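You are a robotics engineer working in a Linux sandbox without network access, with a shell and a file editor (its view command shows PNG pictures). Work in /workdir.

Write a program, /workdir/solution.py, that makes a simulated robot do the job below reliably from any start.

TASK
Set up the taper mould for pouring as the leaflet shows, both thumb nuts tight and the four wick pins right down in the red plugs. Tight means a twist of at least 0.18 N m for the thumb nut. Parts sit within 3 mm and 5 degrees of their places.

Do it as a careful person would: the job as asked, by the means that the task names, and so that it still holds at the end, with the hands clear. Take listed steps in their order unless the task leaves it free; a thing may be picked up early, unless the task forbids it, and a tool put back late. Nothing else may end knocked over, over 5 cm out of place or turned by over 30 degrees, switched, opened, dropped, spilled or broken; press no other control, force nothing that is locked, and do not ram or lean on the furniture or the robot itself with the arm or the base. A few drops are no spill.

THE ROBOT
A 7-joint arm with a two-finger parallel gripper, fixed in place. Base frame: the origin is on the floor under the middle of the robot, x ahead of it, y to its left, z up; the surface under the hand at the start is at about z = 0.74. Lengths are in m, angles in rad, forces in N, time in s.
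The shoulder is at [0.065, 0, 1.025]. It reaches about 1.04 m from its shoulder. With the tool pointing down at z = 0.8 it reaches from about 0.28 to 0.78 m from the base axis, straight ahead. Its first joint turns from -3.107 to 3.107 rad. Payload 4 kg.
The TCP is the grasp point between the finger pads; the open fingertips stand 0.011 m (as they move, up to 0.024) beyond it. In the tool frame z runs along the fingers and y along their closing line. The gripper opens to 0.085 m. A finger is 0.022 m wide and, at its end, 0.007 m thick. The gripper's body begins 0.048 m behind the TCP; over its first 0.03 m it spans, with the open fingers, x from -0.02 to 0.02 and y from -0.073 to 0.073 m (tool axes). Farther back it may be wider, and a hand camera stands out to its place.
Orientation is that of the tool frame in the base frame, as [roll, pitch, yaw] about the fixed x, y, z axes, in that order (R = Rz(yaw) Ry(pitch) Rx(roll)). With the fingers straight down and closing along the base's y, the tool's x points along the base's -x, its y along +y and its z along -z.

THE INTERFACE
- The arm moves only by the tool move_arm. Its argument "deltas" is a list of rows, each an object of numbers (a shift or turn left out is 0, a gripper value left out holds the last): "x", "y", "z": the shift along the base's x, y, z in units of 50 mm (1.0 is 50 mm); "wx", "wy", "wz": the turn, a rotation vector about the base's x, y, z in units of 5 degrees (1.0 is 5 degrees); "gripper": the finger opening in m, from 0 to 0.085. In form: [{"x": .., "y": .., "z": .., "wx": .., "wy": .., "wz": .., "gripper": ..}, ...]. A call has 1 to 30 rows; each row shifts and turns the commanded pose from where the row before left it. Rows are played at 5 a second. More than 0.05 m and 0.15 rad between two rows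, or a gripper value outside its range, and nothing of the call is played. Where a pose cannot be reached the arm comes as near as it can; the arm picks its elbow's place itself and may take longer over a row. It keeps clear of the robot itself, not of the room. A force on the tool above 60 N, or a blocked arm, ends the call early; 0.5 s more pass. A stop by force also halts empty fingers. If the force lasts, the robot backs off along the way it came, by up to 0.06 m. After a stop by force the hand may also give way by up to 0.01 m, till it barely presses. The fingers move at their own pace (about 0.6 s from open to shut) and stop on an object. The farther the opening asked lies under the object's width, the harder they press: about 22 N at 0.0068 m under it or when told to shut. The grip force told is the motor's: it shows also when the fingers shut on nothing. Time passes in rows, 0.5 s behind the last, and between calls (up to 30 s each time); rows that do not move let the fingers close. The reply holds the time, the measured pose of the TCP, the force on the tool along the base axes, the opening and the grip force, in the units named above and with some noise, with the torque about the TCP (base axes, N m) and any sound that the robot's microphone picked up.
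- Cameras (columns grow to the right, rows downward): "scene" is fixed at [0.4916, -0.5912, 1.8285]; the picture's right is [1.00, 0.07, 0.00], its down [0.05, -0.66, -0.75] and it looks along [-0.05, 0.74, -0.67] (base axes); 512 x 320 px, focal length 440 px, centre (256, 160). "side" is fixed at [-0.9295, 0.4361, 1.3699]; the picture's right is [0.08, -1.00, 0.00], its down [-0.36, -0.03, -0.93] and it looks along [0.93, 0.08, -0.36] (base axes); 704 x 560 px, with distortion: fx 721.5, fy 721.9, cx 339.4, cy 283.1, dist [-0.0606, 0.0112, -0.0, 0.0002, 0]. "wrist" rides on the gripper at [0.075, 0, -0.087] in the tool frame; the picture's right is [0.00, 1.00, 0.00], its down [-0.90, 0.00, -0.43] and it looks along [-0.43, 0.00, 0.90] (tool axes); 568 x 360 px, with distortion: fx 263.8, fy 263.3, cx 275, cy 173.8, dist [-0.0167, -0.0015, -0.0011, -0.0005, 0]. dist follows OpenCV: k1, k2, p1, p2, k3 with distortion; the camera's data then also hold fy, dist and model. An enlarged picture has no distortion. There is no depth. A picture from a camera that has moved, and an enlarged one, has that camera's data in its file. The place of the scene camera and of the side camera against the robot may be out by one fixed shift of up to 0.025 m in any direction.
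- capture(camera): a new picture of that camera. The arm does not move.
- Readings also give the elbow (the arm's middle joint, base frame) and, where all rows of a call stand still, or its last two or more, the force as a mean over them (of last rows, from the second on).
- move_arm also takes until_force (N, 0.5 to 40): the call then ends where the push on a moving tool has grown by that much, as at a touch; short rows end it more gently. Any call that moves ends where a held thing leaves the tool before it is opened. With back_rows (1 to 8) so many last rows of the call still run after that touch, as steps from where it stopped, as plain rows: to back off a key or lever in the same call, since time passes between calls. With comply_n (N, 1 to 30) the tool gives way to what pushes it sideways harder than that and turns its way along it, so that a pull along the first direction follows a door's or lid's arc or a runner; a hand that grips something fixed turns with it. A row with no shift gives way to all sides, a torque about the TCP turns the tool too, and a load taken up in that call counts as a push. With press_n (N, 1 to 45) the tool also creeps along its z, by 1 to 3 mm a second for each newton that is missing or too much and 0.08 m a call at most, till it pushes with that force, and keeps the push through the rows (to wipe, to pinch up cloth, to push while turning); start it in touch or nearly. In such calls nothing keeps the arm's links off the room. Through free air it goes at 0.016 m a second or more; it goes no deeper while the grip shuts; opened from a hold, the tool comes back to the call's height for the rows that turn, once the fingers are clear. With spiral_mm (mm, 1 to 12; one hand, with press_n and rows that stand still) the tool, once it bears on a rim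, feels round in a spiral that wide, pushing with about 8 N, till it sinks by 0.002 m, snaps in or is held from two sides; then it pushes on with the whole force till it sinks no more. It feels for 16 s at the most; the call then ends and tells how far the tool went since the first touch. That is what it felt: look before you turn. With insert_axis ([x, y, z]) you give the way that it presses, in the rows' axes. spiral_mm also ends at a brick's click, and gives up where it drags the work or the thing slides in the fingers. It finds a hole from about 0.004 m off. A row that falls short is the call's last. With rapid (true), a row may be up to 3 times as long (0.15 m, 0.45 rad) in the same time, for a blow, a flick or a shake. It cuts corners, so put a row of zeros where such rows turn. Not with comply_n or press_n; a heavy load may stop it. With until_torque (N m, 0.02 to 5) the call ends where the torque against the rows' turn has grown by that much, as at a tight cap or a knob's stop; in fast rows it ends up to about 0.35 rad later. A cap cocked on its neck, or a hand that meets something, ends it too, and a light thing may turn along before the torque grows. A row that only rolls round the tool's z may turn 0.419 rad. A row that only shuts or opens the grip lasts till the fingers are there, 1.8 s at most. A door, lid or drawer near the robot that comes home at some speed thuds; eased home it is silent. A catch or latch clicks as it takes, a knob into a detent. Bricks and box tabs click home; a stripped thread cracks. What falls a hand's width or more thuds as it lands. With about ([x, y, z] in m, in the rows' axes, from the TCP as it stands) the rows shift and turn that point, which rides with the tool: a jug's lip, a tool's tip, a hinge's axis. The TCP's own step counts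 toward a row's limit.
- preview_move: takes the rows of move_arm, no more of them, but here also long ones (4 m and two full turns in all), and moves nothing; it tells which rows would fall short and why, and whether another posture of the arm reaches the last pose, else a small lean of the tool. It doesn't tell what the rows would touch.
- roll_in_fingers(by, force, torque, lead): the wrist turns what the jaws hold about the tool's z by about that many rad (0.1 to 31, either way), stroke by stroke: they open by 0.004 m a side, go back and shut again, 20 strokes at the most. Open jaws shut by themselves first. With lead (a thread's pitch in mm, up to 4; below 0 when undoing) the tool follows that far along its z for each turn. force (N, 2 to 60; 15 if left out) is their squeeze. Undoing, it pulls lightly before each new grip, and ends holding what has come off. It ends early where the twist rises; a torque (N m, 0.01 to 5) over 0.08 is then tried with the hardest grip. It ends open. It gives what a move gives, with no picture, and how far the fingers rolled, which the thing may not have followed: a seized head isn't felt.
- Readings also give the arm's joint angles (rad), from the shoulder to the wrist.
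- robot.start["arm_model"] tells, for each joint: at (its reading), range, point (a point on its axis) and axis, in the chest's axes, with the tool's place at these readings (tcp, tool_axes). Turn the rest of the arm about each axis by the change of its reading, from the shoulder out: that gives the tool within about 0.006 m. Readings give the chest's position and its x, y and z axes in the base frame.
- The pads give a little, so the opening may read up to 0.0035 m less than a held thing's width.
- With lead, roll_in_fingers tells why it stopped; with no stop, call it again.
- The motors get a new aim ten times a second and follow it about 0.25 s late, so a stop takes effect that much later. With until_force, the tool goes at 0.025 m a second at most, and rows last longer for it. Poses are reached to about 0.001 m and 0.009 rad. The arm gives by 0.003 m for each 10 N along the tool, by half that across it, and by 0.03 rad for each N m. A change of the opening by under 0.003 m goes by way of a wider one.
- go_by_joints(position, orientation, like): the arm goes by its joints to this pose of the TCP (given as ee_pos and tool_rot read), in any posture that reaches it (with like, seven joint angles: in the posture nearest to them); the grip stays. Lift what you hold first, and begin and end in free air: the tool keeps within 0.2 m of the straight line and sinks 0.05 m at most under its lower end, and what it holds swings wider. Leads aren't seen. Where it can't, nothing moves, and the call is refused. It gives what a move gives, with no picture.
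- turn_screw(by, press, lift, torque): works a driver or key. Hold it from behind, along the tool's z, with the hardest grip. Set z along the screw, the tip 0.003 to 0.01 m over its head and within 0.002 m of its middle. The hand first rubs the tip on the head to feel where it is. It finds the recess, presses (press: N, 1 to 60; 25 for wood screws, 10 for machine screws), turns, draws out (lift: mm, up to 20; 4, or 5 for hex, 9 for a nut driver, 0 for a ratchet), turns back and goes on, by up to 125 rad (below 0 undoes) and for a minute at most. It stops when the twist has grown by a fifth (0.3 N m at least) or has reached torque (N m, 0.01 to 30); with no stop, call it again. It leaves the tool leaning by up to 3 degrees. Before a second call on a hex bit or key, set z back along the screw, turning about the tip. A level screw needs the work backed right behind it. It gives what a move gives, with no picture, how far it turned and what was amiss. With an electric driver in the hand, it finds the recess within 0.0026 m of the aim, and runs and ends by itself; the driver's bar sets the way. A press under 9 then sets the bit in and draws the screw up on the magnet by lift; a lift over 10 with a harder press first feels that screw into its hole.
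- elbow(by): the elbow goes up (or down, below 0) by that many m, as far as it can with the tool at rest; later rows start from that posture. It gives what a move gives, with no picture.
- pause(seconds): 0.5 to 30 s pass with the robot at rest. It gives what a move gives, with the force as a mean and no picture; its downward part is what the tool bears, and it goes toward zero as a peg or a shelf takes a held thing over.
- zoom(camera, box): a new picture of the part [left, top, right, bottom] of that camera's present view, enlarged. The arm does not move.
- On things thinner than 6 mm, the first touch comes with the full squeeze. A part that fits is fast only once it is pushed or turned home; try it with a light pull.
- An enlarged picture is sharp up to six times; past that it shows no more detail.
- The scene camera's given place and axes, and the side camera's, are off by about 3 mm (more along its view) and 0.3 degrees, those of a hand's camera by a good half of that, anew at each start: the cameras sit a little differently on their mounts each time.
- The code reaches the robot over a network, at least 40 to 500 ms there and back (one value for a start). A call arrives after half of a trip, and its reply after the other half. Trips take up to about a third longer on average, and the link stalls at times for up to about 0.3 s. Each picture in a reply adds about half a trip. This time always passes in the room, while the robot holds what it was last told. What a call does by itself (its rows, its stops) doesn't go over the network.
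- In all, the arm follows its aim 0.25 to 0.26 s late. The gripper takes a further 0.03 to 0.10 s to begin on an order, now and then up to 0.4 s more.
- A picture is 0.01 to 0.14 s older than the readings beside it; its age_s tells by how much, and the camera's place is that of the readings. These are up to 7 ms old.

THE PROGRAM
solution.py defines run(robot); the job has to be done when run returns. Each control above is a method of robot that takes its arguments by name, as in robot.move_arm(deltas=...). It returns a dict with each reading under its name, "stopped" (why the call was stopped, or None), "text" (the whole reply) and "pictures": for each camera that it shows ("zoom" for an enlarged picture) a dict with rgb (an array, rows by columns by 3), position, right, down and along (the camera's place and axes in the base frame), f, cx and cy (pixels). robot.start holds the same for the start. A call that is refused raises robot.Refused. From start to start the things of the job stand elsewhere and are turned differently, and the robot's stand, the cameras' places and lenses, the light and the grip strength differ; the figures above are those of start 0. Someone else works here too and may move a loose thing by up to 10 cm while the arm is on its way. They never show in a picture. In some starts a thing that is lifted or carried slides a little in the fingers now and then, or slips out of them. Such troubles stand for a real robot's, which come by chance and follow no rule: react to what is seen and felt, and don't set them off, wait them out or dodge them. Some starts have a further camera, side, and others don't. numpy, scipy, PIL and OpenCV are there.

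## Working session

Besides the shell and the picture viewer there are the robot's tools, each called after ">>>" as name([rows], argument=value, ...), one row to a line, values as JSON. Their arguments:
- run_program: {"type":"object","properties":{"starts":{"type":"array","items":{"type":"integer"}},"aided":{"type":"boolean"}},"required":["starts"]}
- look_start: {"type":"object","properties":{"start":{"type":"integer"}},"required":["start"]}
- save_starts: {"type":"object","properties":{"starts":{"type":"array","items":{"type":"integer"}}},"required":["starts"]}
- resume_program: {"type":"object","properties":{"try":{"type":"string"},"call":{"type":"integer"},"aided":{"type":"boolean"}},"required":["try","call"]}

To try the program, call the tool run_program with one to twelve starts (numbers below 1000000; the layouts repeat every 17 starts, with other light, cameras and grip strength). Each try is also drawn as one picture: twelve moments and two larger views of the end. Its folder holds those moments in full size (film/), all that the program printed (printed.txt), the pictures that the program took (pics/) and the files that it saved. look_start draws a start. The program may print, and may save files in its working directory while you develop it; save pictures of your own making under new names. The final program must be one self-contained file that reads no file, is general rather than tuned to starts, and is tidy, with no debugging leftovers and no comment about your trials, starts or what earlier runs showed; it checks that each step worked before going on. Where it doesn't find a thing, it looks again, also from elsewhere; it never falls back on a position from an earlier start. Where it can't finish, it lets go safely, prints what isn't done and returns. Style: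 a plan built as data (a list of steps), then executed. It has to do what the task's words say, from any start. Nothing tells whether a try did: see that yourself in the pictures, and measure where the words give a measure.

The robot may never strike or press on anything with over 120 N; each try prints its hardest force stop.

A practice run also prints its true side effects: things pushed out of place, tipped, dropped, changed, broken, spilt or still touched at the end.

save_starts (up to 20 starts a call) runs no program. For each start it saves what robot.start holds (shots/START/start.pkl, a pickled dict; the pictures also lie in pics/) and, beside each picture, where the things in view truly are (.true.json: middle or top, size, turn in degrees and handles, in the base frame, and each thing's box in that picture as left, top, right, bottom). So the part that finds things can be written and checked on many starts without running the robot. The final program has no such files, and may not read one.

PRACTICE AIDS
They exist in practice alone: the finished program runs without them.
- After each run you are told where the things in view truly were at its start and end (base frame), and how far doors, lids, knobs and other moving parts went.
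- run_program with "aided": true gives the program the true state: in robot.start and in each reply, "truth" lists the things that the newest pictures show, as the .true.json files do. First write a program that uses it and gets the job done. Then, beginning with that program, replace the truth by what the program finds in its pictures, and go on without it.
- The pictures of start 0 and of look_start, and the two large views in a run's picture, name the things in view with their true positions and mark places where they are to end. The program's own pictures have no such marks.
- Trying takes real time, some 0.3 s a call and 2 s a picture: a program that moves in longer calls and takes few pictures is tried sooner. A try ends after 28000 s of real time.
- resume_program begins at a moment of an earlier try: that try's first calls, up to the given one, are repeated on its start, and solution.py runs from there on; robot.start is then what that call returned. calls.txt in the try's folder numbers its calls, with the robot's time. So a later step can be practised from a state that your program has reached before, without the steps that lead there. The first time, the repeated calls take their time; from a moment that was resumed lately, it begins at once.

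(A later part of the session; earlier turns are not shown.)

```bash
cd /workdir; n=$(grep -n "> place ('pin', 69)" runs/028_start153/trace.txt | head -1 | cut -d: -f1); sed -n "$n,+150p" runs/028_start153/trace.txt | grep -v "truth" | cut -c1-210
```

```text
> place ('pin', 69)
> fetch ('pin', 69)
> stage ('pin', [418.0, 269.0, 746.0], 88)
> take ('pin', [418.0, 269.0, 746.0], 88) cost 1.9 tilt 2/0 open 31
   #555 t1483 move[13]  p [ 421.3  270.2  936.3] F [-0.6 -0.3 -0.6] w30.5 j2 0.5 j3 -0.1 j7 -0.6 
     fit pin pics [557] q0.90 d [-0.3  0.1 -0.6] rot [ 0.0 -0.0  0.1] foot2.2 err [-0.3 -0.4 -0.7] i200
     fit pin pics [557] q0.90 d [ 0.2  0.0 -0.0] rot [ 0.0 -0.0  0.0] foot2.5 err [-0.1 -0.3 -0.4] i201
     fit pin pics [557] q0.90 d [-0.0 -0.0 -0.1] rot [ 0.0 -0.0  0.0] foot2.4 err [-0.1 -0.3 -0.5] i202
   #558 t1490 move[8] {'until_force': 6} p [ 423.1  269.6  803.7] F [-0.5  0.7  0.2] w30.5 j2 0.7 j3 -0.1 j7 -0.6 
     fit pin pics [557, 559] q0.93 d [-0.2  0.2 -0.7] rot [-0.0  0.1 -0.1] foot1.7 err [-0.3 -0.2 -1.1] i203
     fit pin pics [557, 559] q0.92 d [ 0.4  0.0 -0.0] rot [ 0.0 -0.0 -0.0] foot2.4 err [ 0.1 -0.2 -0.4] i204
     fit pin pics [559] q0.98 d [ 0.0  0.2 -0.0] rot [-0.0  0.1  0.0] foot2.2 err [ 0.2 -0.0 -0.6] i205
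   #560 t1492 move[5] {'until_force': 6} p [ 421.6  270.1  763.9] F [-0.8  0.4  2.1] w31.2 j2 0.7 j3 -0.0 j7 -0.6 
   #561 t1494 move[2]  p [ 422.0  270.4  764.6] F [ 0.2  2.1  3.0] w12.6 j2 0.7 j3 -0.0 j7 -0.6 
   #562 t1496 move[5] {'until_force': 20} p [ 422.3  269.1  815.3] F [ 0.6 -0.3 -0.3] w12.6 j2 0.6 j3 -0.0 j7 -0.6 
> set_down
   #563 t1503 move[30]  p [ 465.9  185.3  940.1] F [ 0.0  0.3 -0.1] w12.6 j2 0.5 j3 -0.6 j7 1.8 
   #564 t1505 move[6]  p [ 471.1  174.3  939.8] F [ 0.1  0.9  0.2] w12.6 j2 0.5 j3 -0.7 j7 2.1 
   #565 t1507 elbo[0] {'by': 0.3} p [ 471.1  174.3  940.0] F [-0.4 -0.7 -0.1] w12.6 j2 0.5 j3 -0.3 j7 2.3 
   #566 t1509 move[6]  p [ 472.1  173.4  939.7] F [ 0.3 -0.7 -0.2] w12.6 j2 0.5 j3 -0.3 j7 2.3 
   #567 t1517 move[20] {'until_force': 5} p [ 471.0  173.0  764.6] F [-0.3  0.3  1.0] w12.6 j2 0.7 j3 -0.2 j7 2.2 stopped in row 20: the force on the tool changed by as much as was asked; the commanded pose now
> let_go
   #568 t1518 move[2]  p [ 471.0  172.9  764.6] F [-1.0 -0.6 -0.3] w20.4 j2 0.7 j3 -0.2 j7 2.2 
   #569 t1521 move[5] {'until_force': 20} p [ 471.8  173.1  809.8] F [-0.2  0.1 -0.5] w20.4 j2 0.7 j3 -0.3 j7 2.2 
> take ('pin', [474.0, 173.0, 745.0], 90) cost 13.9 tilt 45/45 open 31
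   #570 t1526 move[25]  p [ 433.6  149.3  986.3] F [ 0.3 -0.2 -0.4] w30.2 j2 0.2 j3 0.1 j7 0.2 
     fit pin pics [572] q0.82 d [-0.7 -1.4  0.4] rot [-0.2 -0.6  0.2] foot5.7 err [-0.1 -0.2  1.3] i206
     fit pin pics [572] q0.83 d [-0.0 -0.0  0.0] rot [-0.0 -0.0  0.1] foot5.2 err [-0.2 -0.3  0.8] i207
     fit pin pics [572] q0.82 d [ 0.0  0.0  0.2] rot [-0.0 -0.1  0.1] foot5.1 err [-0.2 -0.4  0.8] i208
   #573 t1533 move[25]  p [ 486.1  164.5  938.6] F [ 0.6 -0.6  0.4] w30.2 j2 1.0 j3 -0.4 j7 2.5 
   #574 t1534 elbo[0] {'by': 0.3} p [ 486.1  164.6  938.7] F [ 0.7  1.1 -0.6] w30.2 j2 1.0 j3 -0.3 j7 2.6 
   #575 t1540 move[8] {'until_force': 6} p [ 488.7  166.7  801.4] F [ 0.6 -0.1  0.0] w30.2 j2 1.2 j3 -0.3 j7 2.6 
     fit pin pics [572, 576] q0.83 d [-0.0  0.0  0.4] rot [-0.1 -0.3 -0.1] foot5.0 err [-0.2 -0.2  0.9] i209
     fit pin pics [572, 576] q0.83 d [-0.0 -0.0  0.0] rot [-0.0 -0.0  0.0] foot4.6 err [-0.2 -0.2  0.5] i210
     fit pin pics [576] q0.84 d [-0.2  0.1 -0.3] rot [ 0.0  0.0 -0.1] foot4.2 err [-0.3 -0.1  0.2] i211
   #577 t1543 move[5] {'until_force': 6} p [ 489.3  167.7  766.8] F [ 0.8  0.6 -0.2] w30.2 j2 1.2 j3 -0.3 j7 2.6 
   #578 t1544 move[2] {'until_force': 6} p [ 489.4  166.3  767.1] F [-0.6 -0.3  0.0] w30.2 j2 1.2 j3 -0.3 j7 2.6 
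   #579 t1545 move[2]  p [ 489.4  166.4  767.1] F [ 0.3  0.8 -0.4] w12.7 j2 1.2 j3 -0.3 j7 2.6 
   #580 t1548 move[5] {'until_force': 20} p [ 489.0  166.1  817.8] F [-0.4  0.1 -0.3] w12.7 j2 1.1 j3 -0.3 j7 2.6 
> approach ('pin', 69)
   #581 t1554 move[30]  p [  448.4   265.6  1043.9] F [-0.1  0.4 -1.0] w12.7 j2 0.6 j3 0.3 j7 0.3 
   #582 t1559 move[20]  p [  428.4   368.9  1028.8] F [ 0.3  0.1 -0.4] w12.7 j2 0.6 j3 0.8 j7 -1.6 
   #583 t1561 elbo[0] {'by': 0.3} p [  428.4   369.2  1028.7] F [-0.5 -0.2 -0.5] w12.7 j2 0.5 j3 0.3 j7 -1.8 
> check_mould
     fit head pics [584] q0.96 d [ 0.3  0.3  0.0] rot [-0.0  0.0 -0.0] foot110.0 err [ 0.4 -0.3 -1.0] i212
> thread ('pin', 69)
   #585 t1564 move[12]  p [  428.6   367.2  1054.6] F [ 0.0 -0.4  0.5] w12.7 j2 0.5 j3 0.1 j7 -1.2 
> aim_pin ('pin', 69)
   #586 t1567 move[3] {'until_force': 6} p [  413.8   346.4  1032.9] F [-0.2  0.9  0.0] w12.7 j2 0.5 j3 0.1 j7 -1.1 
     tip pic 587 [-0.1  1.2  0.1] at [ 83.5  -0.0 113.7] i213
     fit guide pics [587] q1.00 d [-0.4  0.7  0.0] rot [-0.0  0.0 -0.1] foot134.0 err [ 0.7  0.1 -1.0] i214
   #588 t1569 move[4] {'until_force': 6} p [  427.4   368.9  1027.6] F [ 0.0  0.7 -0.8] w12.7 j2 0.5 j3 0.1 j7 -1.1 
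   #589 t1570 move[2] {'until_force': 6} p [  427.7   368.7  1027.1] F [ 0.5  0.6  0.0] w12.7 j2 0.5 j3 0.1 j7 -1.1 
   #590 t1576 move[30] {'until_force': 5} p [ 427.3  368.2  940.2] F [ 0.5  0.4 -1.1] w12.7 j2 0.6 j3 0.1 j7 -0.9 
   #591 t1579 move[11] {'until_force': 5} p [ 428.1  369.3  915.3] F [ 0.0 -0.2  0.7] w12.7 j2 0.7 j3 0.0 j7 -0.9 stopped in row 11: the force on the tool changed by as much as was asked; the commanded pose now
> let_go
   #592 t1581 move[2]  p [ 428.1  369.3  915.2] F [ 0.4 -0.6 -0.2] w20.5 j2 0.7 j3 0.0 j7 -0.9 
   #593 t1583 move[5] {'until_force': 20} p [ 428.2  368.6  959.2] F [-0.4 -0.6 -0.4] w20.5 j2 0.6 j3 0.1 j7 -1.0 
> check_seat ('pin', 69)
     fit pin pics [594] q0.54 d [ 0.2 -0.1  2.1] rot [-0.4  0.3 -0.0] foot28.6 err [ 1.6 -3.1 -8.0] i215
     fit pin pics [594] q0.50 d [ 0.6 -0.5 -0.3] rot [ 0.6 -0.4  0.0] foot30.2 err [ 2.7 -2.7 -6.4] i216
     fit pin pics [594] q1.00 d [ 0.9 -1.0  1.9] rot [-0.1  1.1 -0.0] foot36.4 err [ 1.5 -3.8 -0.2] i217
!! Setback the pin does not sit as it should
> recover
   #595 t1586 move[5] {'until_force': 20} p [  428.7   368.8  1009.5] F [ 0.6  0.0  0.5] w20.5 j2 0.6 j3 0.1 j7 -1.1 
> inspect
   #596 t1590 move[10]  p [  380.9   286.9  1024.4] F [-0.5  0.6 -0.5] w85.2 j2 0.3 j3 0.2 j7 -1.6 
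   #598 t1595 move[19]  p [ 193.7  344.5  973.3] F [-0.4 -0.4  0.2] w85.2 j2 0.3 j3 -0.3 j7 -2.3 
   #600 t1600 move[22]  p [  348.3   427.9  1024.0] F [-0.1  0.0 -0.3] w85.2 j2 0.8 j3 -0.5 j7 0.4 
   #601 t1601 elbo[0] {'by': 0.3} p [  348.2   428.1  1024.0] F [-0.1 -1.3  0.3] w85.2 j2 0.7 j3 -0.4 j7 0.5 
   #603 t1606 move[22]  p [ 455.0  283.0  972.6] F [ 0.6  0.3 -0.1] w85.2 j2 1.1 j3 -0.9 j7 2.1 
   #604 t1609 elbo[0] {'by': 0.3} p [ 454.8  283.2  972.9] F [-0.4  0.0 -0.8] w85.2 j2 0.9 j3 -0.2 j7 2.5 
   #606 t1616 move[30]  p [ 374.7  367.5  947.9] F [ 0.9 -0.5  0.1] w85.2 j2 0.6 j3 0.7 j7 -0.5 
   #607 t1619 move[13]  p [ 340.3  392.0  939.4] F [ 0.3  0.0  0.2] w85.2 j2 0.7 j3 1.0 j7 -1.6 
   #608 t1621 elbo[0] {'by': 0.3} p [ 340.0  392.0  939.2] F [ 0.1  1.2 -1.0] w85.2 j2 0.5 j3 0.3 j7 -1.9 
   #610 t1628 move[30]  p [ 375.0  320.8  939.5] F [ 0.6 -0.2 -0.6] w85.2 j2 0.5 j3 -0.4 j7 1.0 
   #611 t1629 move[3]  p [ 374.7  319.5  938.6] F [-0.1  1.1  0.2] w85.2 j2 0.5 j3 -0.4 j7 1.0 
   #612 t1630 elbo[0] {'by': 0.3} p [ 374.7  319.5  938.6] F [ 0.3  0.5 -1.7] w85.2 j2 0.4 j3 -0.2 j7 1.2 
     fit base pics [605, 609, 613] q0.91 d [ 0.0 -0.0  0.0] rot [-0.0  0.0  0.0] foot0.0 err [ 0.1  0.4  0.1] i218
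     fit pin pics [605, 609, 613] q0.34 d [ 0.6 -0.3  1.9] rot [ 0.7  0.8 -0.0] foot28.5 err [ 1.6 -2.3 -8.2] i219
     fit pin pics [605, 609, 613] q0.38 d [ 0.4 -0.6  1.6] rot [ 0.7  1.1  0.0] foot32.2 err [ 1.2 -2.6 -4.5] i220
     fit pin pics [605, 609, 613] q0.78 d [ 0.5 -0.9  1.5] rot [ 2.8  1.8  0.0] foot36.2 err [ 0.5 -0.9 -0.6] i221
     fit pin pics [605, 609, 613] q0.83 d [-0.5  0.3  0.1] rot [-0.2 -0.9  0.0] foot26.6 err [ 0.9  0.6 -1.0] i222
     fit pin pics [605, 609, 613] q0.83 d [-0.5  0.3 -3.9] rot [-0.2 -0.9  0.0] foot26.6 err [ 0.8  0.6 -1.0] i223
     fit pin pics [605, 609, 613] q0.39 d [-0.7  0.2 -1.7] rot [ 1.1 -0.7 -0.0] foot32.8 err [ 0.4  1.7  5.1] i224
     fit pin pics [605, 609, 613] q0.75 d [-0.8  0.5  0.0] rot [ 0.4  0.7 -0.0] foot26.5 err [-0.8  0.6 -1.1] i225
     fit pin pics [605, 609, 613] q0.75 d [-0.8  0.5 -4.0] rot [ 0.4  0.7 -0.0] foot26.5 err [-0.8  0.6 -1.1] i226
     fit pin pics [605, 609, 613] q0.35 d [-0.6  0.4 -1.9] rot [-0.1  0.7 -0.0] foot32.6 err [-0.7 -0.1  5.0] i227
     fit pin pics [605, 609, 613] q0.77 d [-0.5  0.6  0.1] rot [-0.6 -1.3  0.0] foot26.6 err [ 1.4 -0.0 -1.0] i228
     fit pin pics [605, 609, 613] q0.77 d [-0.5  0.6 -3.9] rot [-0.6 -1.3  0.0] foot26.7 err [ 1.4 -0.0 -1.0] i229
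     fit pin pics [605, 609, 613] q0.41 d [-0.5  0.7 -2.8] rot [-0.3 -1.0  0.0] foot31.7 err [ 1.0  0.5  4.0] i230
     fit nut pics [605, 609, 613] q0.90 d [-0.0 -0.2 -0.7] rot [-0.9  0.4  0.0] foot141.3 err [ 0.0 -0.3 -0.6] i231
     fit nut pics [605, 609, 613] q0.86 d [-0.1  0.1 -0.2] rot [-0.2 -1.4 -0.0] foot141.8 err [-205.6 -103.1   -0.1] i232
> search
> place ('pin', 69)
> press ('pin', 69)
   #614 t1636 move[16]  p [ 417.9  388.5  958.2] F [ 0.2  0.1  0.4] w40.4 j2 0.6 j3 0.1 j7 0.0 
> check_mould
     fit head pics [615] q0.73 d [ 0.2  0.8 -0.0] rot [-0.0  0.0  0.1] foot110.0 err [ 0.3  0.1 -1.0] i233
   #616 t1638 move[6]  p [ 418.5  387.2  957.0] F [ 0.0 -0.4  0.4] w40.4 j2 0.6 j3 0.1 j7 0.0 
   #617 t1640 move[2]  p [ 418.5  387.2  957.0] F [ 0.2  0.3  0.6] w0.0 j2 0.6 j3 0.1 j7 0.0 
   #618 t1642 move[2] {'until_force': 6} p [ 418.3  386.6  937.0] F [-0.5 -0.3 -0.4] w0.0 j2 0.6 j3 0.1 j7 0.0 
   #619 t1643 move[2] {'until_force': 6} p [ 419.0  386.7  936.3] F [-1.6  0.2 -0.6] w0.0 j2 0.6 j3 0.1 j7 0.0 
   #620 t1645 move[16] {'until_force': 14} p [ 419.5  387.8  930.8] F [-0.1 -0.3  1.1] w0.0 j2 0.6 j3 0.1 j7 0.0 stopped in row 9: the force on the tool changed by as much as was asked; the commanded pose now l
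   #621 t1648 move[5] {'until_force': 20} p [ 419.6  387.0  977.1] F [ 0.2 -0.4  0.2] w0.0 j2 0.6 j3 0.1 j7 0.0 
   #622 t1649 move[2]  p [ 419.6  386.9  977.0] F [-0.1  0.1 -0.9] w40.3 j2 0.6 j3 0.1 j7 0.0 
> check_seat ('pin', 69)
     fit pin pics [623] q0.84 d [-1.3 -1.6  3.9] rot [-0.8  1.1 -0.0] foot30.5 err [-0.6 -5.2 -6.2] i234
     fit pin pics [623] q0.92 d [-0.4 -0.8  3.7] rot [ 1.2  0.1  0.0] foot34.2 err [ 1.4 -2.4 -2.4] i235
!! Setback the pin is not right down
> recover
   #624 t1652 move[5] {'until_force': 20} p [  420.7   386.0  1025.8] F [-0.3 -0.1 -0.2] w40.3 j2 0.5 j3 0.1 j7 0.0 
> inspect
   #625 t1658 move[21]  p [  381.9   288.6  1025.0] F [-0.3  0.1 -0.7] w85.2 j2 0.3 j3 0.5 j7 -1.5 
   #626 t1659 elbo[0] {'by': 0.3} p [  381.9   288.6  1025.0] F [-0.7  0.4 -0.6] w85.2 j2 0.3 j3 0.5 j7 -1.5 
   #628 t1664 move[19]  p [ 191.2  345.7  972.5] F [-0.3 -0.7 -0.2] w85.2 j2 0.3 j3 -0.3 j7 -2.3 
   #630 t1670 move[22]  p [  348.7   427.2  1023.2] F [ 0.7 -0.6  0.4] w85.2 j2 0.8 j3 -0.5 j7 0.4 
   #631 t1671 elbo[0] {'by': 0.3} p [  348.8   427.5  1024.1] F [ 0.3 -0.7  0.1] w85.2 j2 0.7 j3 -0.4 j7 0.4 
   #633 t1676 move[22]  p [ 455.8  281.7  972.0] F [ 0.4 -0.7 -0.4] w85.2 j2 1.1 j3 -0.9 j7 2.1 
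   #634 t1678 elbo[0] {'by': 0.3} p [ 455.7  281.9  972.2] F [ 0.4  0.4 -0.7] w85.2 j2 0.9 j3 -0.2 j7 2.5 
   #636 t1685 move[30]  p [ 373.9  366.6  945.0] F [-0.2 -0.4  0.9] w85.2 j2 0.6 j3 0.6 j7 -0.5 
   #637 t1688 move[13]  p [ 339.0  392.6  936.0] F [-0.6  0.2  0.5] w85.2 j2 0.6 j3 1.0 j7 -1.6 
   #638 t1691 elbo[0] {'by': 0.3} p [ 339.0  392.8  936.1] F [-0.3 -0.2  1.2] w85.2 j2 0.5 j3 0.2 j7 -1.9 
   #640 t1698 move[30]  p [ 375.6  320.0  935.7] F [ 0.4 -0.7  0.8] w85.2 j2 0.5 j3 -0.5 j7 1.0 
   #641 t1699 move[3]  p [ 374.7  320.2  936.7] F [-0.4 -0.5  0.0] w85.2 j2 0.5 j3 -0.5 j7 1.0 
   #642 t1700 elbo[0] {'by': 0.3} p [ 374.7  320.2  936.6] F [-0.4 -0.3  0.0] w85.2 j2 0.5 j3 -0.4 j7 1.1 
     fit base pics [635, 639, 643] q0.91 d [-0.1  0.0  0.0] rot [-0.0 -0.0  0.0] foot0.0 err [ 0.0  0.4  0.1] i236
     fit pin pics [635, 639, 643] q0.32 d [ 0.8 -0.4  1.8] rot [ 0.6 -0.0 -0.0] foot28.3 err [ 2.5 -2.5 -8.3] i237
     fit pin pics [635, 639, 643] q0.37 d [ 0.5 -0.6  0.9] rot [ 0.5  1.1 -0.0] foot31.4 err [ 1.1 -2.8 -5.2] i238
     fit pin pics [635, 639, 643] q0.81 d [ 0.6 -0.7  1.4] rot [ 2.3  1.5 -0.0] foot36.0 err [ 0.8 -1.1 -0.7] i239
     fit pin pics [635, 639, 643] q0.84 d [-0.5  0.3  0.0] rot [-0.2 -0.4 -0.0] foot26.6 err [ 0.2  0.6 -1.1] i240
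     fit pin pics [635, 639, 643] q0.83 d [-0.5  0.3 -3.9] rot [-0.1 -0.4 -0.0] foot26.6 err [ 0.3  0.7 -1.1] i241
     fit pin pics [635, 639, 643] q0.37 d [-0.5  0.2 -1.5] rot [ 0.6 -0.3  0.0] foot33.0 err [ 0.1  1.3  5.4] i242
     fit pin pics [635, 639, 643] q0.79 d [-0.8  0.6 -0.2] rot [ 0.3  0.5  0.0] foot26.3 err [-0.7  0.6 -1.3] i243
     fit pin pics [635, 639, 643] q0.78 d [-0.8  0.6 -4.2] rot [ 0.3  0.4  0.0] foot26.4 err [-0.7  0.6 -1.3] i244
     fit pin pics [635, 639, 643] q0.36 d [-0.4  0.2 -0.7] rot [ 0.3  0.5  0.0] foot33.8 err [-0.4  0.2  6.2] i245
     fit pin pics [635, 639, 643] q0.83 d [-0.5  0.6 -0.0] rot [-1.0 -1.0 -0.0] foot26.5 err [ 0.9 -0.3 -1.2] i246
     fit pin pics [635, 639, 643] q0.83 d [-0.5  0.6 -4.0] rot [-1.0 -0.9 -0.0] foot26.5 err [ 0.9 -0.3 -1.1] i247
     fit pin pics [635, 639, 643] q0.42 d [-0.5  0.8 -2.4] rot [-0.3 -0.6  0.0] foot32.1 err [ 0.6  0.6  4.4] i248
     fit nut pics [635, 639, 643] q0.91 d [ 0.0 -0.1 -0.7] rot [-0.3  0.4 -0.0] foot141.3 err [-0.1 -0.1 -0.6] i249
     fit nut pics [635, 639, 643] q0.90 d [-0.1  0.1 -0.2] rot [ 0.4 -1.3 -0.0] foot141.8 err [-205.7 -103.0   -0.1] i250
> search
> press ('pin', 69)
   #644 t1706 move[16]  p [ 418.8  388.1  958.3] F [-0.3  0.7 -0.7] w40.5 j2 0.6 j3 -0.1 j7 -0.1 
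> check_mould
     fit head pics [645] q0.71 d [ 0.1  0.8  0.0] rot [-0.0  0.0  0.1] foot110.0 err [ 0.1  0.2 -1.0] i251
   #646 t1708 move[6]  p [ 418.7  387.7  956.9] F [-0.5 -0.4  0.3] w40.5 j2 0.6 j3 -0.1 j7 -0.1 
   #647 t1710 move[2]  p [ 418.6  387.4  956.7] F [-0.6 -0.3 -0.6] w0.0 j2 0.6 j3 -0.1 j7 -0.1 
   #648 t1712 move[2] {'until_force': 6} p [ 418.6  387.7  937.1] F [ 0.1 -0.2  0.4] w0.0 j2 0.6 j3 -0.1 j7 -0.1 
   #649 t1714 move[16] {'until_force': 14} p [ 419.1  387.6  931.0] F [ 0.5 -0.1  0.2] w0.0 j2 0.6 j3 -0.1 j7 -0.1 stopped in row 9: the force on the tool changed by as much as was asked; the commanded pose now
```

```bash
cd /workdir; n=$(grep -n "> place ('tube', -23)" runs/028_start156/trace.txt | head -1 | cut -d: -f1); sed -n "$n,+260p" runs/028_start156/trace.txt | grep -v "truth\|elbo" | grep -A22 "> set_in" | cut -c1-190
```

```text
> set_in ('tube', -23)
> look_in_hand
     fit tube pics [194] q0.80 d [-0.3 -0.9 -0.1] rot [-0.3 -0.5 -0.0] foot174.0 err [ 0.1  0.7 -1.0] i54
   #195 t457 move[6]  p [  403.5    22.1  1005.3] F [ 0.3  0.3 -0.1] w25.8 j2 0.1 j3 0.2 j7 0.1 
   #196 t464 move[8] {'until_force': 6} p [ 405.2   24.8  873.1] F [-0.4 -0.4  0.0] w25.8 j2 0.3 j3 0.2 j7 0.2 
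> look_in_hand
     fit tube pics [197] q0.82 d [ 0.0 -0.0 -0.2] rot [ 0.1  0.0  0.0] foot43.7 err [ 0.8  0.5 -1.3] i55
   #198 t466 move[2] {'until_force': 6} p [ 403.0   20.1  873.9] F [-0.2  0.1 -0.9] w25.8 j2 0.3 j3 0.2 j7 0.2 
   #199 t467 move[2] {'until_force': 6} p [ 402.9   20.3  873.6] F [ 1.2  0.5  0.1] w25.8 j2 0.3 j3 0.2 j7 0.2 
   #200 t469 move[2] {'until_force': 6} p [ 403.0   20.2  873.4] F [ 0.3  0.2 -1.2] w25.8 j2 0.3 j3 0.2 j7 0.2 
   #201 t470 move[2] {'until_force': 6} p [ 404.6   20.4  873.5] F [-0.2 -0.6 -1.0] w25.8 j2 0.3 j3 0.2 j7 0.2 
   #202 t472 move[12] {'until_force': 5} p [ 404.7   20.0  863.2] F [-0.4 -0.4 -1.1] w25.8 j2 0.4 j3 0.2 j7 0.2 stopped in row 7: the force on the tool changed by as much as was asked; the c
   #203 t490 move[5] {'press_n': 12, 'spiral_mm': 2.5} p [ 402.4   21.1  854.7] F [-0.7 -0.1  6.2] w25.3 j2 0.4 j3 0.2 j7 0.2  the tool went since the first touch: [-0.002, 0.0006, -0.0008]
> let_go
   #204 t492 move[2]  p [ 402.5   20.9  855.1] F [ 0.1  0.7 -0.6] w32.9 j2 0.4 j3 0.2 j7 0.2 
   #205 t495 move[5] {'until_force': 20} p [ 400.5   21.7  895.9] F [ 0.2  0.2  0.5] w32.9 j2 0.3 j3 0.2 j7 0.1 
> check_seat ('tube', -23)
     fit tube pics [206] q0.98 d [-0.1  0.1 -0.3] rot [-0.1  0.0 -0.0] foot25.7 err [ 0.6 -0.1 -1.3] i56
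> place ('tube', 23)
> fetch ('tube', 23)
> take ('tube', [444.0, 140.0, 782.0], 1) cost 0.1 tilt 1/0 open 44
   #207 t499 move[11]  p [ 443.9  141.3  939.7] F [ 0.7  0.5  1.0] w43.3 j2 0.4 j3 0.1 j7 -0.3 
     fit tube pics [209] q0.93 d [ 0.8 -0.0  2.2] rot [-0.9  0.1  0.0] foot0.6 err [-0.3  0.4 -0.4] i57
--
> set_in ('tube', 23)
> look_in_hand
     fit tube pics [218] q0.80 d [-0.3 -0.4 -0.4] rot [-0.6 -0.3 -0.0] foot175.8 err [ 0.2  0.3 -1.2] i64
   #219 t522 move[6]  p [  451.5    26.6  1003.1] F [-0.1 -0.1 -0.5] w25.4 j2 0.2 j3 0.2 j7 0.1 
   #220 t528 move[8] {'until_force': 6} p [ 450.8   23.6  871.9] F [ 0.2  0.8 -0.8] w25.4 j2 0.4 j3 0.2 j7 0.2 
> look_in_hand
     fit tube pics [221] q0.82 d [ 0.1  0.1  0.3] rot [-0.0  0.0 -0.0] foot43.8 err [ 0.6  0.2 -1.2] i65
   #222 t530 move[2] {'until_force': 6} p [ 450.9   27.1  871.6] F [-0.2 -0.4 -1.2] w25.4 j2 0.4 j3 0.2 j7 0.2 
   #223 t532 move[2] {'until_force': 6} p [ 450.1   27.9  871.6] F [ 0.2  0.3 -0.5] w25.4 j2 0.4 j3 0.2 j7 0.2 
   #224 t533 move[2] {'until_force': 6} p [ 450.2   27.8  871.4] F [ 0.4  0.4 -0.8] w25.4 j2 0.4 j3 0.2 j7 0.2 
   #225 t534 move[2] {'until_force': 6} p [ 450.1   27.9  871.3] F [ 0.6  0.0  0.0] w25.4 j2 0.4 j3 0.2 j7 0.2 
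   #226 t537 move[11] {'until_force': 5} p [ 449.4   28.7  854.1] F [-0.9  0.2  0.1] w25.4 j2 0.5 j3 0.2 j7 0.2 stopped in row 8: the force on the tool changed by as much as was asked; the c
> let_go
   #227 t538 move[2]  p [ 449.5   28.7  854.1] F [ 0.4  0.0 -0.4] w33.9 j2 0.5 j3 0.2 j7 0.2 
   #228 t542 move[5] {'until_force': 20} p [ 450.9   26.9  898.2] F [-0.2 -0.4  0.5] w33.9 j2 0.4 j3 0.2 j7 0.2 
> check_seat ('tube', 23)
     fit tube pics [229] q0.94 d [-0.4  1.7  0.0] rot [-0.1  0.1  0.0] foot26.0 err [ 0.9  0.4 -1.0] i66
> place ('tube', -69)
> fetch ('tube', -69)
> take ('tube', [411.0, 349.0, 783.0], 2) cost 0.1 tilt 2/0 open 44
   #230 t547 move[20]  p [ 409.0  351.8  939.4] F [ 0.5 -0.2 -0.2] w43.6 j2 0.6 j3 -0.3 j7 1.0 
     fit tube pics [232] q0.95 d [-1.5  1.7  1.2] rot [ 1.1  0.4  0.0] foot0.3 err [-0.0 -0.7 -0.7] i67
     fit tube pics [232] q0.92 d [-0.4  0.5  0.0] rot [ 0.0 -0.0 -0.0] foot0.0 err [-0.4 -0.1 -1.0] i68
--
> set_in ('tube', -69)
> look_in_hand
     fit tube pics [242] q0.81 d [ 0.3 -0.2  0.1] rot [-0.5 -0.4 -0.0] foot174.9 err [ 1.1  0.2 -1.1] i74
   #243 t573 move[6]  p [  357.3    14.3  1006.7] F [ 0.1 -0.2 -1.0] w25.7 j2 0.0 j3 0.1 j7 0.1 
   #244 t579 move[8] {'until_force': 6} p [ 359.5   14.8  873.7] F [-0.1  0.2 -0.1] w25.7 j2 0.3 j3 0.1 j7 0.1 
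> look_in_hand
     fit tube pics [245] q0.82 d [-1.2  0.2  0.2] rot [ 0.2 -0.7  0.0] foot41.3 err [-0.3  0.7 -1.7] i75
   #246 t581 move[2] {'until_force': 6} p [ 359.2   14.9  873.6] F [ 0.1  0.2  0.2] w25.7 j2 0.2 j3 0.1 j7 0.1 
   #247 t583 move[10] {'until_force': 5} p [ 359.8   15.5  867.0] F [-0.1  0.0 -0.4] w25.2 j2 0.3 j3 0.1 j7 0.1 stopped in row 5: the force on the tool changed by as much as was asked; the c
   #248 t602 move[5] {'press_n': 12, 'spiral_mm': 2.5} p [ 361.5   15.6  856.6] F [-0.9  0.3  7.7] w25.2 j2 0.3 j3 0.1 j7 0.1  the tool went since the first touch: [0.0012, 0.0005, -0.0011]
> let_go
   #249 t603 move[2]  p [ 361.5   15.5  856.8] F [ 0.2  0.2 -0.4] w33.3 j2 0.3 j3 0.1 j7 0.1 
   #250 t606 move[5] {'until_force': 20} p [ 361.2   14.6  900.3] F [-0.2  0.3  0.6] w33.3 j2 0.2 j3 0.1 j7 0.1 
> check_seat ('tube', -69)
     fit tube pics [251] q0.95 d [ 1.2  0.5 -0.5] rot [-0.1 -0.4 -0.0] foot25.5 err [ 0.3  0.5 -1.5] i76
> place ('tube', 69)
> fetch ('tube', 69)
> stage ('tube', [606.0, 572.0, 782.0], 0)
> take ('tube', [606.0, 572.0, 782.0], 0) cost 1.2 tilt 15/15 open 44
   #252 t612 move[22]  p [ 588.2  549.9  941.8] F [ 0.4  0.2  0.8] w43.3 j2 1.1 j3 -0.1 j7 0.1 
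     fit tube pics [254] q0.99 d [-2.7  0.1  3.1] rot [-2.7  0.7  0.0] foot1.5 err [-1.0 -2.2  0.4] i77
     fit tube pics [254] q0.25 d [ 0.1  0.0 -0.0] rot [-0.0  0.0  0.0] foot-0.0 err [-0.9 -2.2 -1.0] i78
     fit tube pics [254] q0.97 d [ 0.5  1.8  1.3] rot [-0.6  0.1 -0.0] foot1.3 err [-0.4 -0.4  0.3] i79
--
> set_in ('tube', 69)
> look_in_hand
     fit tube pics [280] q0.72 d [-0.1 -0.7  0.8] rot [-0.7  0.3 -0.0] foot172.3 err [ 0.5  1.1 -1.7] i91
   #281 t678 move[6]  p [  496.7    32.5  1005.9] F [-0.3 -0.8 -0.5] w26.2 j2 0.3 j3 0.1 j7 -0.2 
   #282 t684 move[8] {'until_force': 6} p [ 495.1   31.1  873.2] F [ 0.2  0.6 -0.2] w26.2 j2 0.5 j3 0.1 j7 -0.1 
> look_in_hand
     fit tube pics [283] q0.80 d [ 0.9  0.5 -1.1] rot [ 0.1 -0.6  0.0] foot43.0 err [ 1.3  0.7 -1.0] i92
   #284 t686 move[2] {'until_force': 6} p [ 495.4   32.5  873.4] F [-0.8 -0.6 -0.6] w26.2 j2 0.5 j3 0.1 j7 -0.1 
   #285 t688 move[2] {'until_force': 6} p [ 494.6   33.2  873.3] F [ 0.2  0.9 -0.5] w26.2 j2 0.5 j3 0.1 j7 -0.1 
   #286 t689 move[2] {'until_force': 6} p [ 494.6   33.3  874.3] F [ 0.1 -1.5 -0.8] w26.2 j2 0.5 j3 0.1 j7 -0.1 
   #287 t692 move[12] {'until_force': 5} p [ 494.2   34.3  856.4] F [-0.1 -0.1  0.5] w26.2 j2 0.5 j3 0.1 j7 -0.1 stopped in row 10: the force on the tool changed by as much as was asked; the
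> let_go
   #288 t693 move[2]  p [ 494.0   34.2  856.3] F [ 0.3 -0.7  0.2] w33.9 j2 0.5 j3 0.1 j7 -0.1 
   #289 t696 move[5] {'until_force': 20} p [ 493.8   33.6  901.5] F [ 0.3  0.8  0.8] w33.9 j2 0.4 j3 0.1 j7 -0.1 
> check_seat ('tube', 69)
     fit tube pics [290] q0.98 d [-0.3  1.2  0.4] rot [-0.1  0.3 -0.0] foot26.4 err [ 1.6 -0.3 -0.6] i93
> place ('head', 0)
> fetch ('head', 0)
> take ('head', [626.0, 380.0, 742.0], 1) cost 1.4 tilt 1/0 open 57
   #291 t701 move[18]  p [ 627.8  379.6  933.6] F [ 0.1 -0.2  0.4] w57.0 j2 1.1 j3 -0.2 j7 0.9 
     fit head pics [293] q1.00 d [-1.9  1.4  1.5] rot [ 0.4 -0.3 -0.0] foot0.1 err [ 0.1 -0.7 -0.9] i94
     fit head pics [293] q1.00 d [-0.2 -0.0  0.0] rot [ 0.0 -0.0 -0.0] foot0.0 err [-0.1 -0.7 -1.0] i95
     fit head pics [293] q1.00 d [ 0.2  0.0  0.2] rot [ 0.1 -0.6 -0.0] foot0.2 err [ 0.0 -0.7 -0.8] i96
--
> set_in ('head', 0)
> look_in_hand
     fit head pics [305] q0.82 d [ 0.9  0.1  4.6] rot [ 0.1  0.6  0.1] foot171.2 err [ 0.7  0.2 -0.8] i101
   #306 t734 move[9]  p [ 425.7   23.3  953.8] F [ 0.7 -0.7 -3.5] w48.0 j2 0.3 j3 -0.0 j7 0.1 
   #307 t736 move[3] {'until_force': 6} p [ 430.1   22.9  930.2] F [ 0.4  0.0 -3.8] w48.0 j2 0.3 j3 -0.0 j7 0.1 
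> look_in_hand
     fit head pics [308] q0.77 d [-0.3 -0.1 -0.0] rot [-0.3 -0.2  0.1] foot158.2 err [ 0.6  0.4 -0.8] i102
   #309 t738 move[2] {'until_force': 6} p [ 427.2   25.2  930.2] F [ 0.2 -0.3 -2.8] w48.0 j2 0.3 j3 -0.0 j7 0.1 
   #310 t740 move[2] {'until_force': 6} p [ 427.8   24.7  930.1] F [ 0.2 -0.9 -3.0] w48.0 j2 0.3 j3 -0.0 j7 0.1 
   #311 t741 move[2] {'until_force': 6} p [ 427.7   24.4  929.1] F [-0.2  0.7 -3.2] w48.0 j2 0.3 j3 -0.0 j7 0.1 
   #312 t742 move[2] {'until_force': 6} p [ 427.2   23.8  929.1] F [-1.0  0.4 -3.1] w48.0 j2 0.3 j3 -0.0 j7 0.1 
   #313 t745 move[23] {'until_force': 5} p [ 427.2   24.7  909.3] F [ 0.7  2.5 -2.7] w48.0 j2 0.3 j3 -0.0 j7 0.1 stopped in row 10: the force on the tool changed by as much as was asked; the
   #314 t766 move[5] {'press_n': 12, 'spiral_mm': 2.5} p [ 427.0   25.7  881.7] F [ 5.0  1.7  4.4] w48.0 j2 0.4 j3 -0.0 j7 0.0  the tool went since the first touch: [-0.001, 0.0009, -0.0007]
> let_go
   #315 t768 move[2]  p [ 427.0   25.7  881.8] F [ 0.6 -0.1  0.0] w56.4 j2 0.4 j3 -0.0 j7 0.0 
   #316 t771 move[5] {'until_force': 20} p [ 423.8   23.7  922.8] F [ 0.0 -0.1 -0.1] w56.4 j2 0.3 j3 0.0 j7 0.0 
> check_seat ('head', 0)
     fit head pics [317] q0.90 d [-0.4  1.0 -0.0] rot [-0.3 -0.0 -0.1] foot110.0 err [-0.1  0.8 -1.0] i103
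> place ('guide', 0)
> fetch ('guide', 0)
> take ('guide', [633.0, -176.0, 755.0], 3) cost 3.9 tilt 10/10 open 38
   #318 t777 move[18]  p [ 629.4 -179.1  937.1] F [ 0.1 -0.8  0.4] w37.5 j2 0.8 j3 0.3 j7 -0.9 
     fit guide pics [320] q1.00 d [ 0.4  0.8 -0.1] rot [-0.2  0.5 -0.2] foot12.2 err [ 0.9 -1.0 -0.8] i104
--
> set_in ('guide', 0)
> look_in_hand
     fit guide pics [329] q0.96 d [ 0.3 -0.7  0.5] rot [-0.1 -0.4  0.3] foot197.4 err [ 0.6  0.9 -0.6] i111
   #330 t804 move[10]  p [ 429.7   25.3  985.5] F [ 0.2  0.1  0.3] w19.8 j2 0.3 j3 -0.0 j7 0.0 
   #331 t807 move[4] {'until_force': 6} p [ 431.8   24.1  926.8] F [ 0.6 -1.0 -0.8] w19.8 j2 0.4 j3 -0.0 j7 0.0 
> look_in_hand
     fit guide pics [332] q0.97 d [ 1.1 -0.3  1.8] rot [-0.0  0.4  0.0] foot158.2 err [ 1.4  1.2  0.2] i112
   #333 t810 move[2] {'until_force': 6} p [ 432.1   24.1  926.9] F [-0.1  0.2 -0.2] w19.8 j2 0.4 j3 -0.0 j7 0.0 
   #334 t811 move[2] {'until_force': 6} p [ 431.3   24.9  926.7] F [-0.1 -0.3 -0.8] w19.8 j2 0.4 j3 -0.0 j7 0.0 
   #335 t812 move[2] {'until_force': 6} p [ 430.8   24.4  927.6] F [ 0.0  0.2 -1.0] w19.8 j2 0.4 j3 -0.0 j7 0.0 
   #336 t814 move[14] {'until_force': 5} p [ 431.8   25.6  921.8] F [ 0.7 -0.1 -1.8] w19.8 j2 0.4 j3 -0.0 j7 0.0 stopped in row 4: the force on the tool changed by as much as was asked; the 
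   #337 t826 move[5] {'press_n': 12, 'spiral_mm': 2.5} p [ 431.6   25.3  903.3] F [-0.2  1.5  1.0] w19.8 j2 0.4 j3 -0.0 j7 0.0 stopped in row 5: it sank and bears again, or is held from two 
> let_go
   #338 t828 move[2]  p [ 432.3   24.7  903.1] F [ 0.2  0.6  0.0] w28.3 j2 0.4 j3 -0.0 j7 0.0 
   #339 t831 move[5] {'until_force': 20} p [ 431.8   24.3  947.9] F [-0.2 -0.4 -0.5] w28.3 j2 0.4 j3 -0.0 j7 0.1 
> check_seat ('guide', 0)
     fit guide pics [340] q0.97 d [ 0.1  0.2  0.8] rot [ 0.4 -0.1  0.0] foot134.8 err [ 0.5 -0.0 -0.2] i113
> place ('nut', -115)
> fetch ('nut', -115)
> take ('nut', [494.0, -71.0, 747.0], 0) cost 0.0 tilt 0/0 open 44
   #341 t834 move[10]  p [492.5 -71.2 937.4] F [ 0.3  0.5  0.7] w43.8 j2 0.4 j3 0.1 j7 -0.2 
     fit nut pics [343] q0.94 d [ 0.1  0.0  0.4] rot [-0.4  0.1  0.0] foot-0.3 err [ 0.6 -0.5 -1.2] i114
     fit nut pics [343] q0.94 d [ 0.1 -0.0  0.0] rot [-0.0  0.0 -0.0] foot0.0 err [ 0.7 -0.5 -0.9] i115
```

```bash
cd /workdir; grep -n "truth\|roll\|> screw" runs/028_start156/trace.txt | head -24 | cut -c1-560; ls runs/028_start156/film | head -20
```

```text
508:> screw ('nut', -115)
515:   #376 t936 roll[0] {'by': 31, 'force': 15, 'torque': 0.06, 'lead': 1.0} p [ 313.7   10.2  916.5] F [-0.1 -0.1 -0.3] w37.2 j2 0.1 j3 0.1 j7 0.1 the twist at the wrist rose to the torque asked for fingers rolled: 0.035
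520:   truth [('base', 427, 26, 817, 0), ('plug', 496, 35, 764, 0), ('plug', 450, 29, 764, 0), ('plug', 358, 16, 764, 0), ('plug', 404, 22, 764, 0), ('tube', 450, 29, 811, 0), ('tube', 496, 35, 811, 0), ('tube', 358, 16, 811, 0), ('tube', 404, 22, 811, 0), ('head', 427, 26, 862, 0), ('guide', 427, 25, 878, 0), ('pin', 532, -139, 812, 1), ('pin', 531, -189, 812, 1), ('pin', 528, -237, 812, 1), ('pin', 527, -287, 812, 1), ('nut', 313, 10, 895, 0)]
578:> screw ('nut', 115)
605:   #448 t1181 roll[0] {'by': 31, 'force': 15, 'torque': 0.06, 'lead': 1.0} p [ 542.0   40.3  914.8] F [ 0.7  0.2  0.7] w37.3 j2 0.7 j3 1.1 j7 -3.1  fingers rolled: 16.232
607:   #449 t1246 roll[0] {'by': 31, 'force': 15, 'torque': 0.06, 'lead': 1.0} p [ 541.6   40.7  912.5] F [ 0.3 -0.3  0.1] w36.6 j2 0.7 j3 1.1 j7 -3.1  fingers rolled: 12.566
609:   #450 t1310 roll[0] {'by': 21.467482457436688, 'force': 15, 'torque': 0.06, 'lead': 1.0} p [ 541.8   40.4  911.0] F [ 0.6 -0.2  0.1] w37.3 j2 0.7 j3 1.1 j7 -3.1  fingers rolled: 12.566
611:   #451 t1334 roll[0] {'by': 8.901482457436687, 'force': 15, 'torque': 0.06, 'lead': 1.0} p [ 541.8   40.7  911.0] F [ 0.7  0.2 -0.6] w36.5 j2 0.5 j3 0.1 j7 -0.0 the twist at the wrist rose to the torque asked for fingers rolled: 0.489
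616:   truth [('base', 427, 25, 817, 0), ('plug', 495, 34, 764, 0), ('plug', 450, 28, 764, 0), ('plug', 358, 16, 764, 0), ('plug', 404, 22, 764, 0), ('tube', 450, 29, 811, 0), ('tube', 495, 34, 811, 0), ('tube', 358, 16, 811, 0), ('tube', 404, 22, 811, 0), ('head', 427, 26, 864, 2), ('guide', 428, 25, 880, 2), ('pin', 532, -139, 812, 1), ('pin', 531, -189, 812, 1), ('pin', 528, -237, 812, 1), ('pin', 527, -287, 812, 1), ('nut', 313, 10, 895, 0)]
617:> screw ('nut', -115)
627:   #462 t1382 roll[0] {'by': 18.84955592153876, 'force': 15, 'torque': 0.06, 'lead': 1.0} p [ 313.1    9.6  916.5] F [-0.1  0.9 -0.6] w36.8 j2 0.1 j3 0.0 j7 0.6 the twist at the wrist rose to the torque asked for fingers rolled: 3.63
633:   truth [('base', 427, 25, 817, 0), ('plug', 495, 34, 764, 0), ('plug', 450, 28, 764, 0), ('plug', 358, 16, 764, 0), ('plug', 404, 22, 764, 0), ('tube', 450, 29, 811, 0), ('tube', 495, 34, 811, 0), ('tube', 358, 16, 811, 0), ('tube', 404, 22, 811, 0), ('head', 427, 25, 864, 2), ('guide', 428, 25, 880, 2), ('pin', 532, -139, 812, 1), ('pin', 531, -189, 812, 1), ('pin', 528, -237, 812, 1), ('pin', 527, -287, 812, 1), ('nut', 313, 10, 894, 0)]
655:> screw ('nut', -115)
682:   #508 t1521 roll[0] {'by': 18.84955592153876, 'force': 15, 'torque': 0.06, 'lead': 1.0} p [ 312.5    9.3  917.1] F [-0.4 -0.8  0.3] w38.5 j2 0.1 j3 0.1 j7 0.6 the twist at the wrist rose to the torque asked for fingers rolled: 0.489
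688:   truth [('base', 427, 25, 817, 0), ('plug', 495, 34, 764, 0), ('plug', 450, 28, 764, 0), ('plug', 358, 16, 764, 0), ('plug', 404, 22, 764, 0), ('tube', 450, 29, 811, 0), ('tube', 495, 34, 811, 0), ('tube', 358, 16, 811, 0), ('tube', 404, 22, 811, 0), ('head', 427, 25, 864, 2), ('guide', 428, 25, 880, 2), ('pin', 532, -139, 812, 1), ('pin', 531, -189, 812, 1), ('pin', 528, -237, 812, 1), ('pin', 527, -287, 812, 1), ('nut', 313, 10, 894, 0)]
710:> screw ('nut', -115)
735:   #552 t1656 roll[0] {'by': 18.84955592153876, 'force': 15, 'torque': 0.06, 'lead': 1.0} p [ 314.1    9.8  917.3] F [ 0.1 -0.9  0.1] w38.7 j2 0.1 j3 0.1 j7 0.1 the twist at the wrist rose to the torque asked for fingers rolled: 0.035
741:   truth [('base', 427, 25, 817, 0), ('plug', 495, 34, 764, 0), ('plug', 450, 28, 764, 0), ('plug', 358, 16, 764, 0), ('plug', 404, 22, 764, 0), ('tube', 450, 29, 811, 0), ('tube', 495, 34, 811, 0), ('tube', 358, 16, 811, 0), ('tube', 404, 22, 811, 0), ('head', 427, 25, 864, 2), ('guide', 428, 25, 880, 2), ('pin', 532, -139, 812, 1), ('pin', 531, -189, 812, 1), ('pin', 528, -237, 812, 1), ('pin', 527, -287, 812, 1), ('nut', 313, 10, 894, 0)]
763:> screw ('nut', -115)
791:   #599 t1795 roll[0] {'by': 18.84955592153876, 'force': 15, 'torque': 0.06, 'lead': 1.0} p [ 313.5    9.9  914.7] F [ 0.6 -0.4 -0.4] w38.9 j2 0.1 j3 0.0 j7 0.1 the twist at the wrist rose to the torque asked for fingers rolled: 0.035
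797:   truth [('base', 427, 25, 817, 0), ('plug', 495, 34, 764, 0), ('plug', 450, 28, 764, 0), ('plug', 358, 16, 764, 0), ('plug', 404, 22, 764, 0), ('tube', 450, 29, 811, 0), ('tube', 495, 34, 811, 0), ('tube', 358, 16, 811, 0), ('tube', 404, 22, 811, 0), ('head', 427, 25, 864, 2), ('guide', 428, 25, 880, 2), ('pin', 532, -139, 812, 1), ('pin', 531, -189, 812, 1), ('pin', 528, -237, 812, 1), ('pin', 527, -287, 812, 1), ('nut', 313, 10, 894, 0)]
819:> screw ('nut', -115)
845:   #644 t1931 roll[0] {'by': 18.84955592153876, 'force': 15, 'torque': 0.06, 'lead': 1.0} p [ 313.0    9.6  915.5] F [-0.8 -0.6  0.1] w38.8 j2 0.1 j3 0.2 j7 0.1 the twist at the wrist rose to the torque asked for fingers rolled: 0.035
851:   truth [('base', 427, 25, 817, 0), ('plug', 495, 34, 764, 0), ('plug', 450, 28, 764, 0), ('plug', 358, 16, 764, 0), ('plug', 404, 22, 764, 0), ('tube', 450, 29, 811, 0), ('tube', 495, 34, 811, 0), ('tube', 358, 16, 811, 0), ('tube', 404, 22, 811, 0), ('head', 427, 25, 864, 2), ('guide', 428, 25, 880, 2), ('pin', 532, -139, 812, 1), ('pin', 531, -189, 812, 1), ('pin', 528, -237, 812, 1), ('pin', 527, -287, 812, 1), ('nut', 313, 10, 894, 0)]
00_0s.png
01_51s.png
02_160s.png
03_264s.png
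04_547s.png
05_851s.png
06_1181s.png
07_1484s.png
08_2045s.png
09_2522s.png
10_3274s.png
11_3507s.png
```

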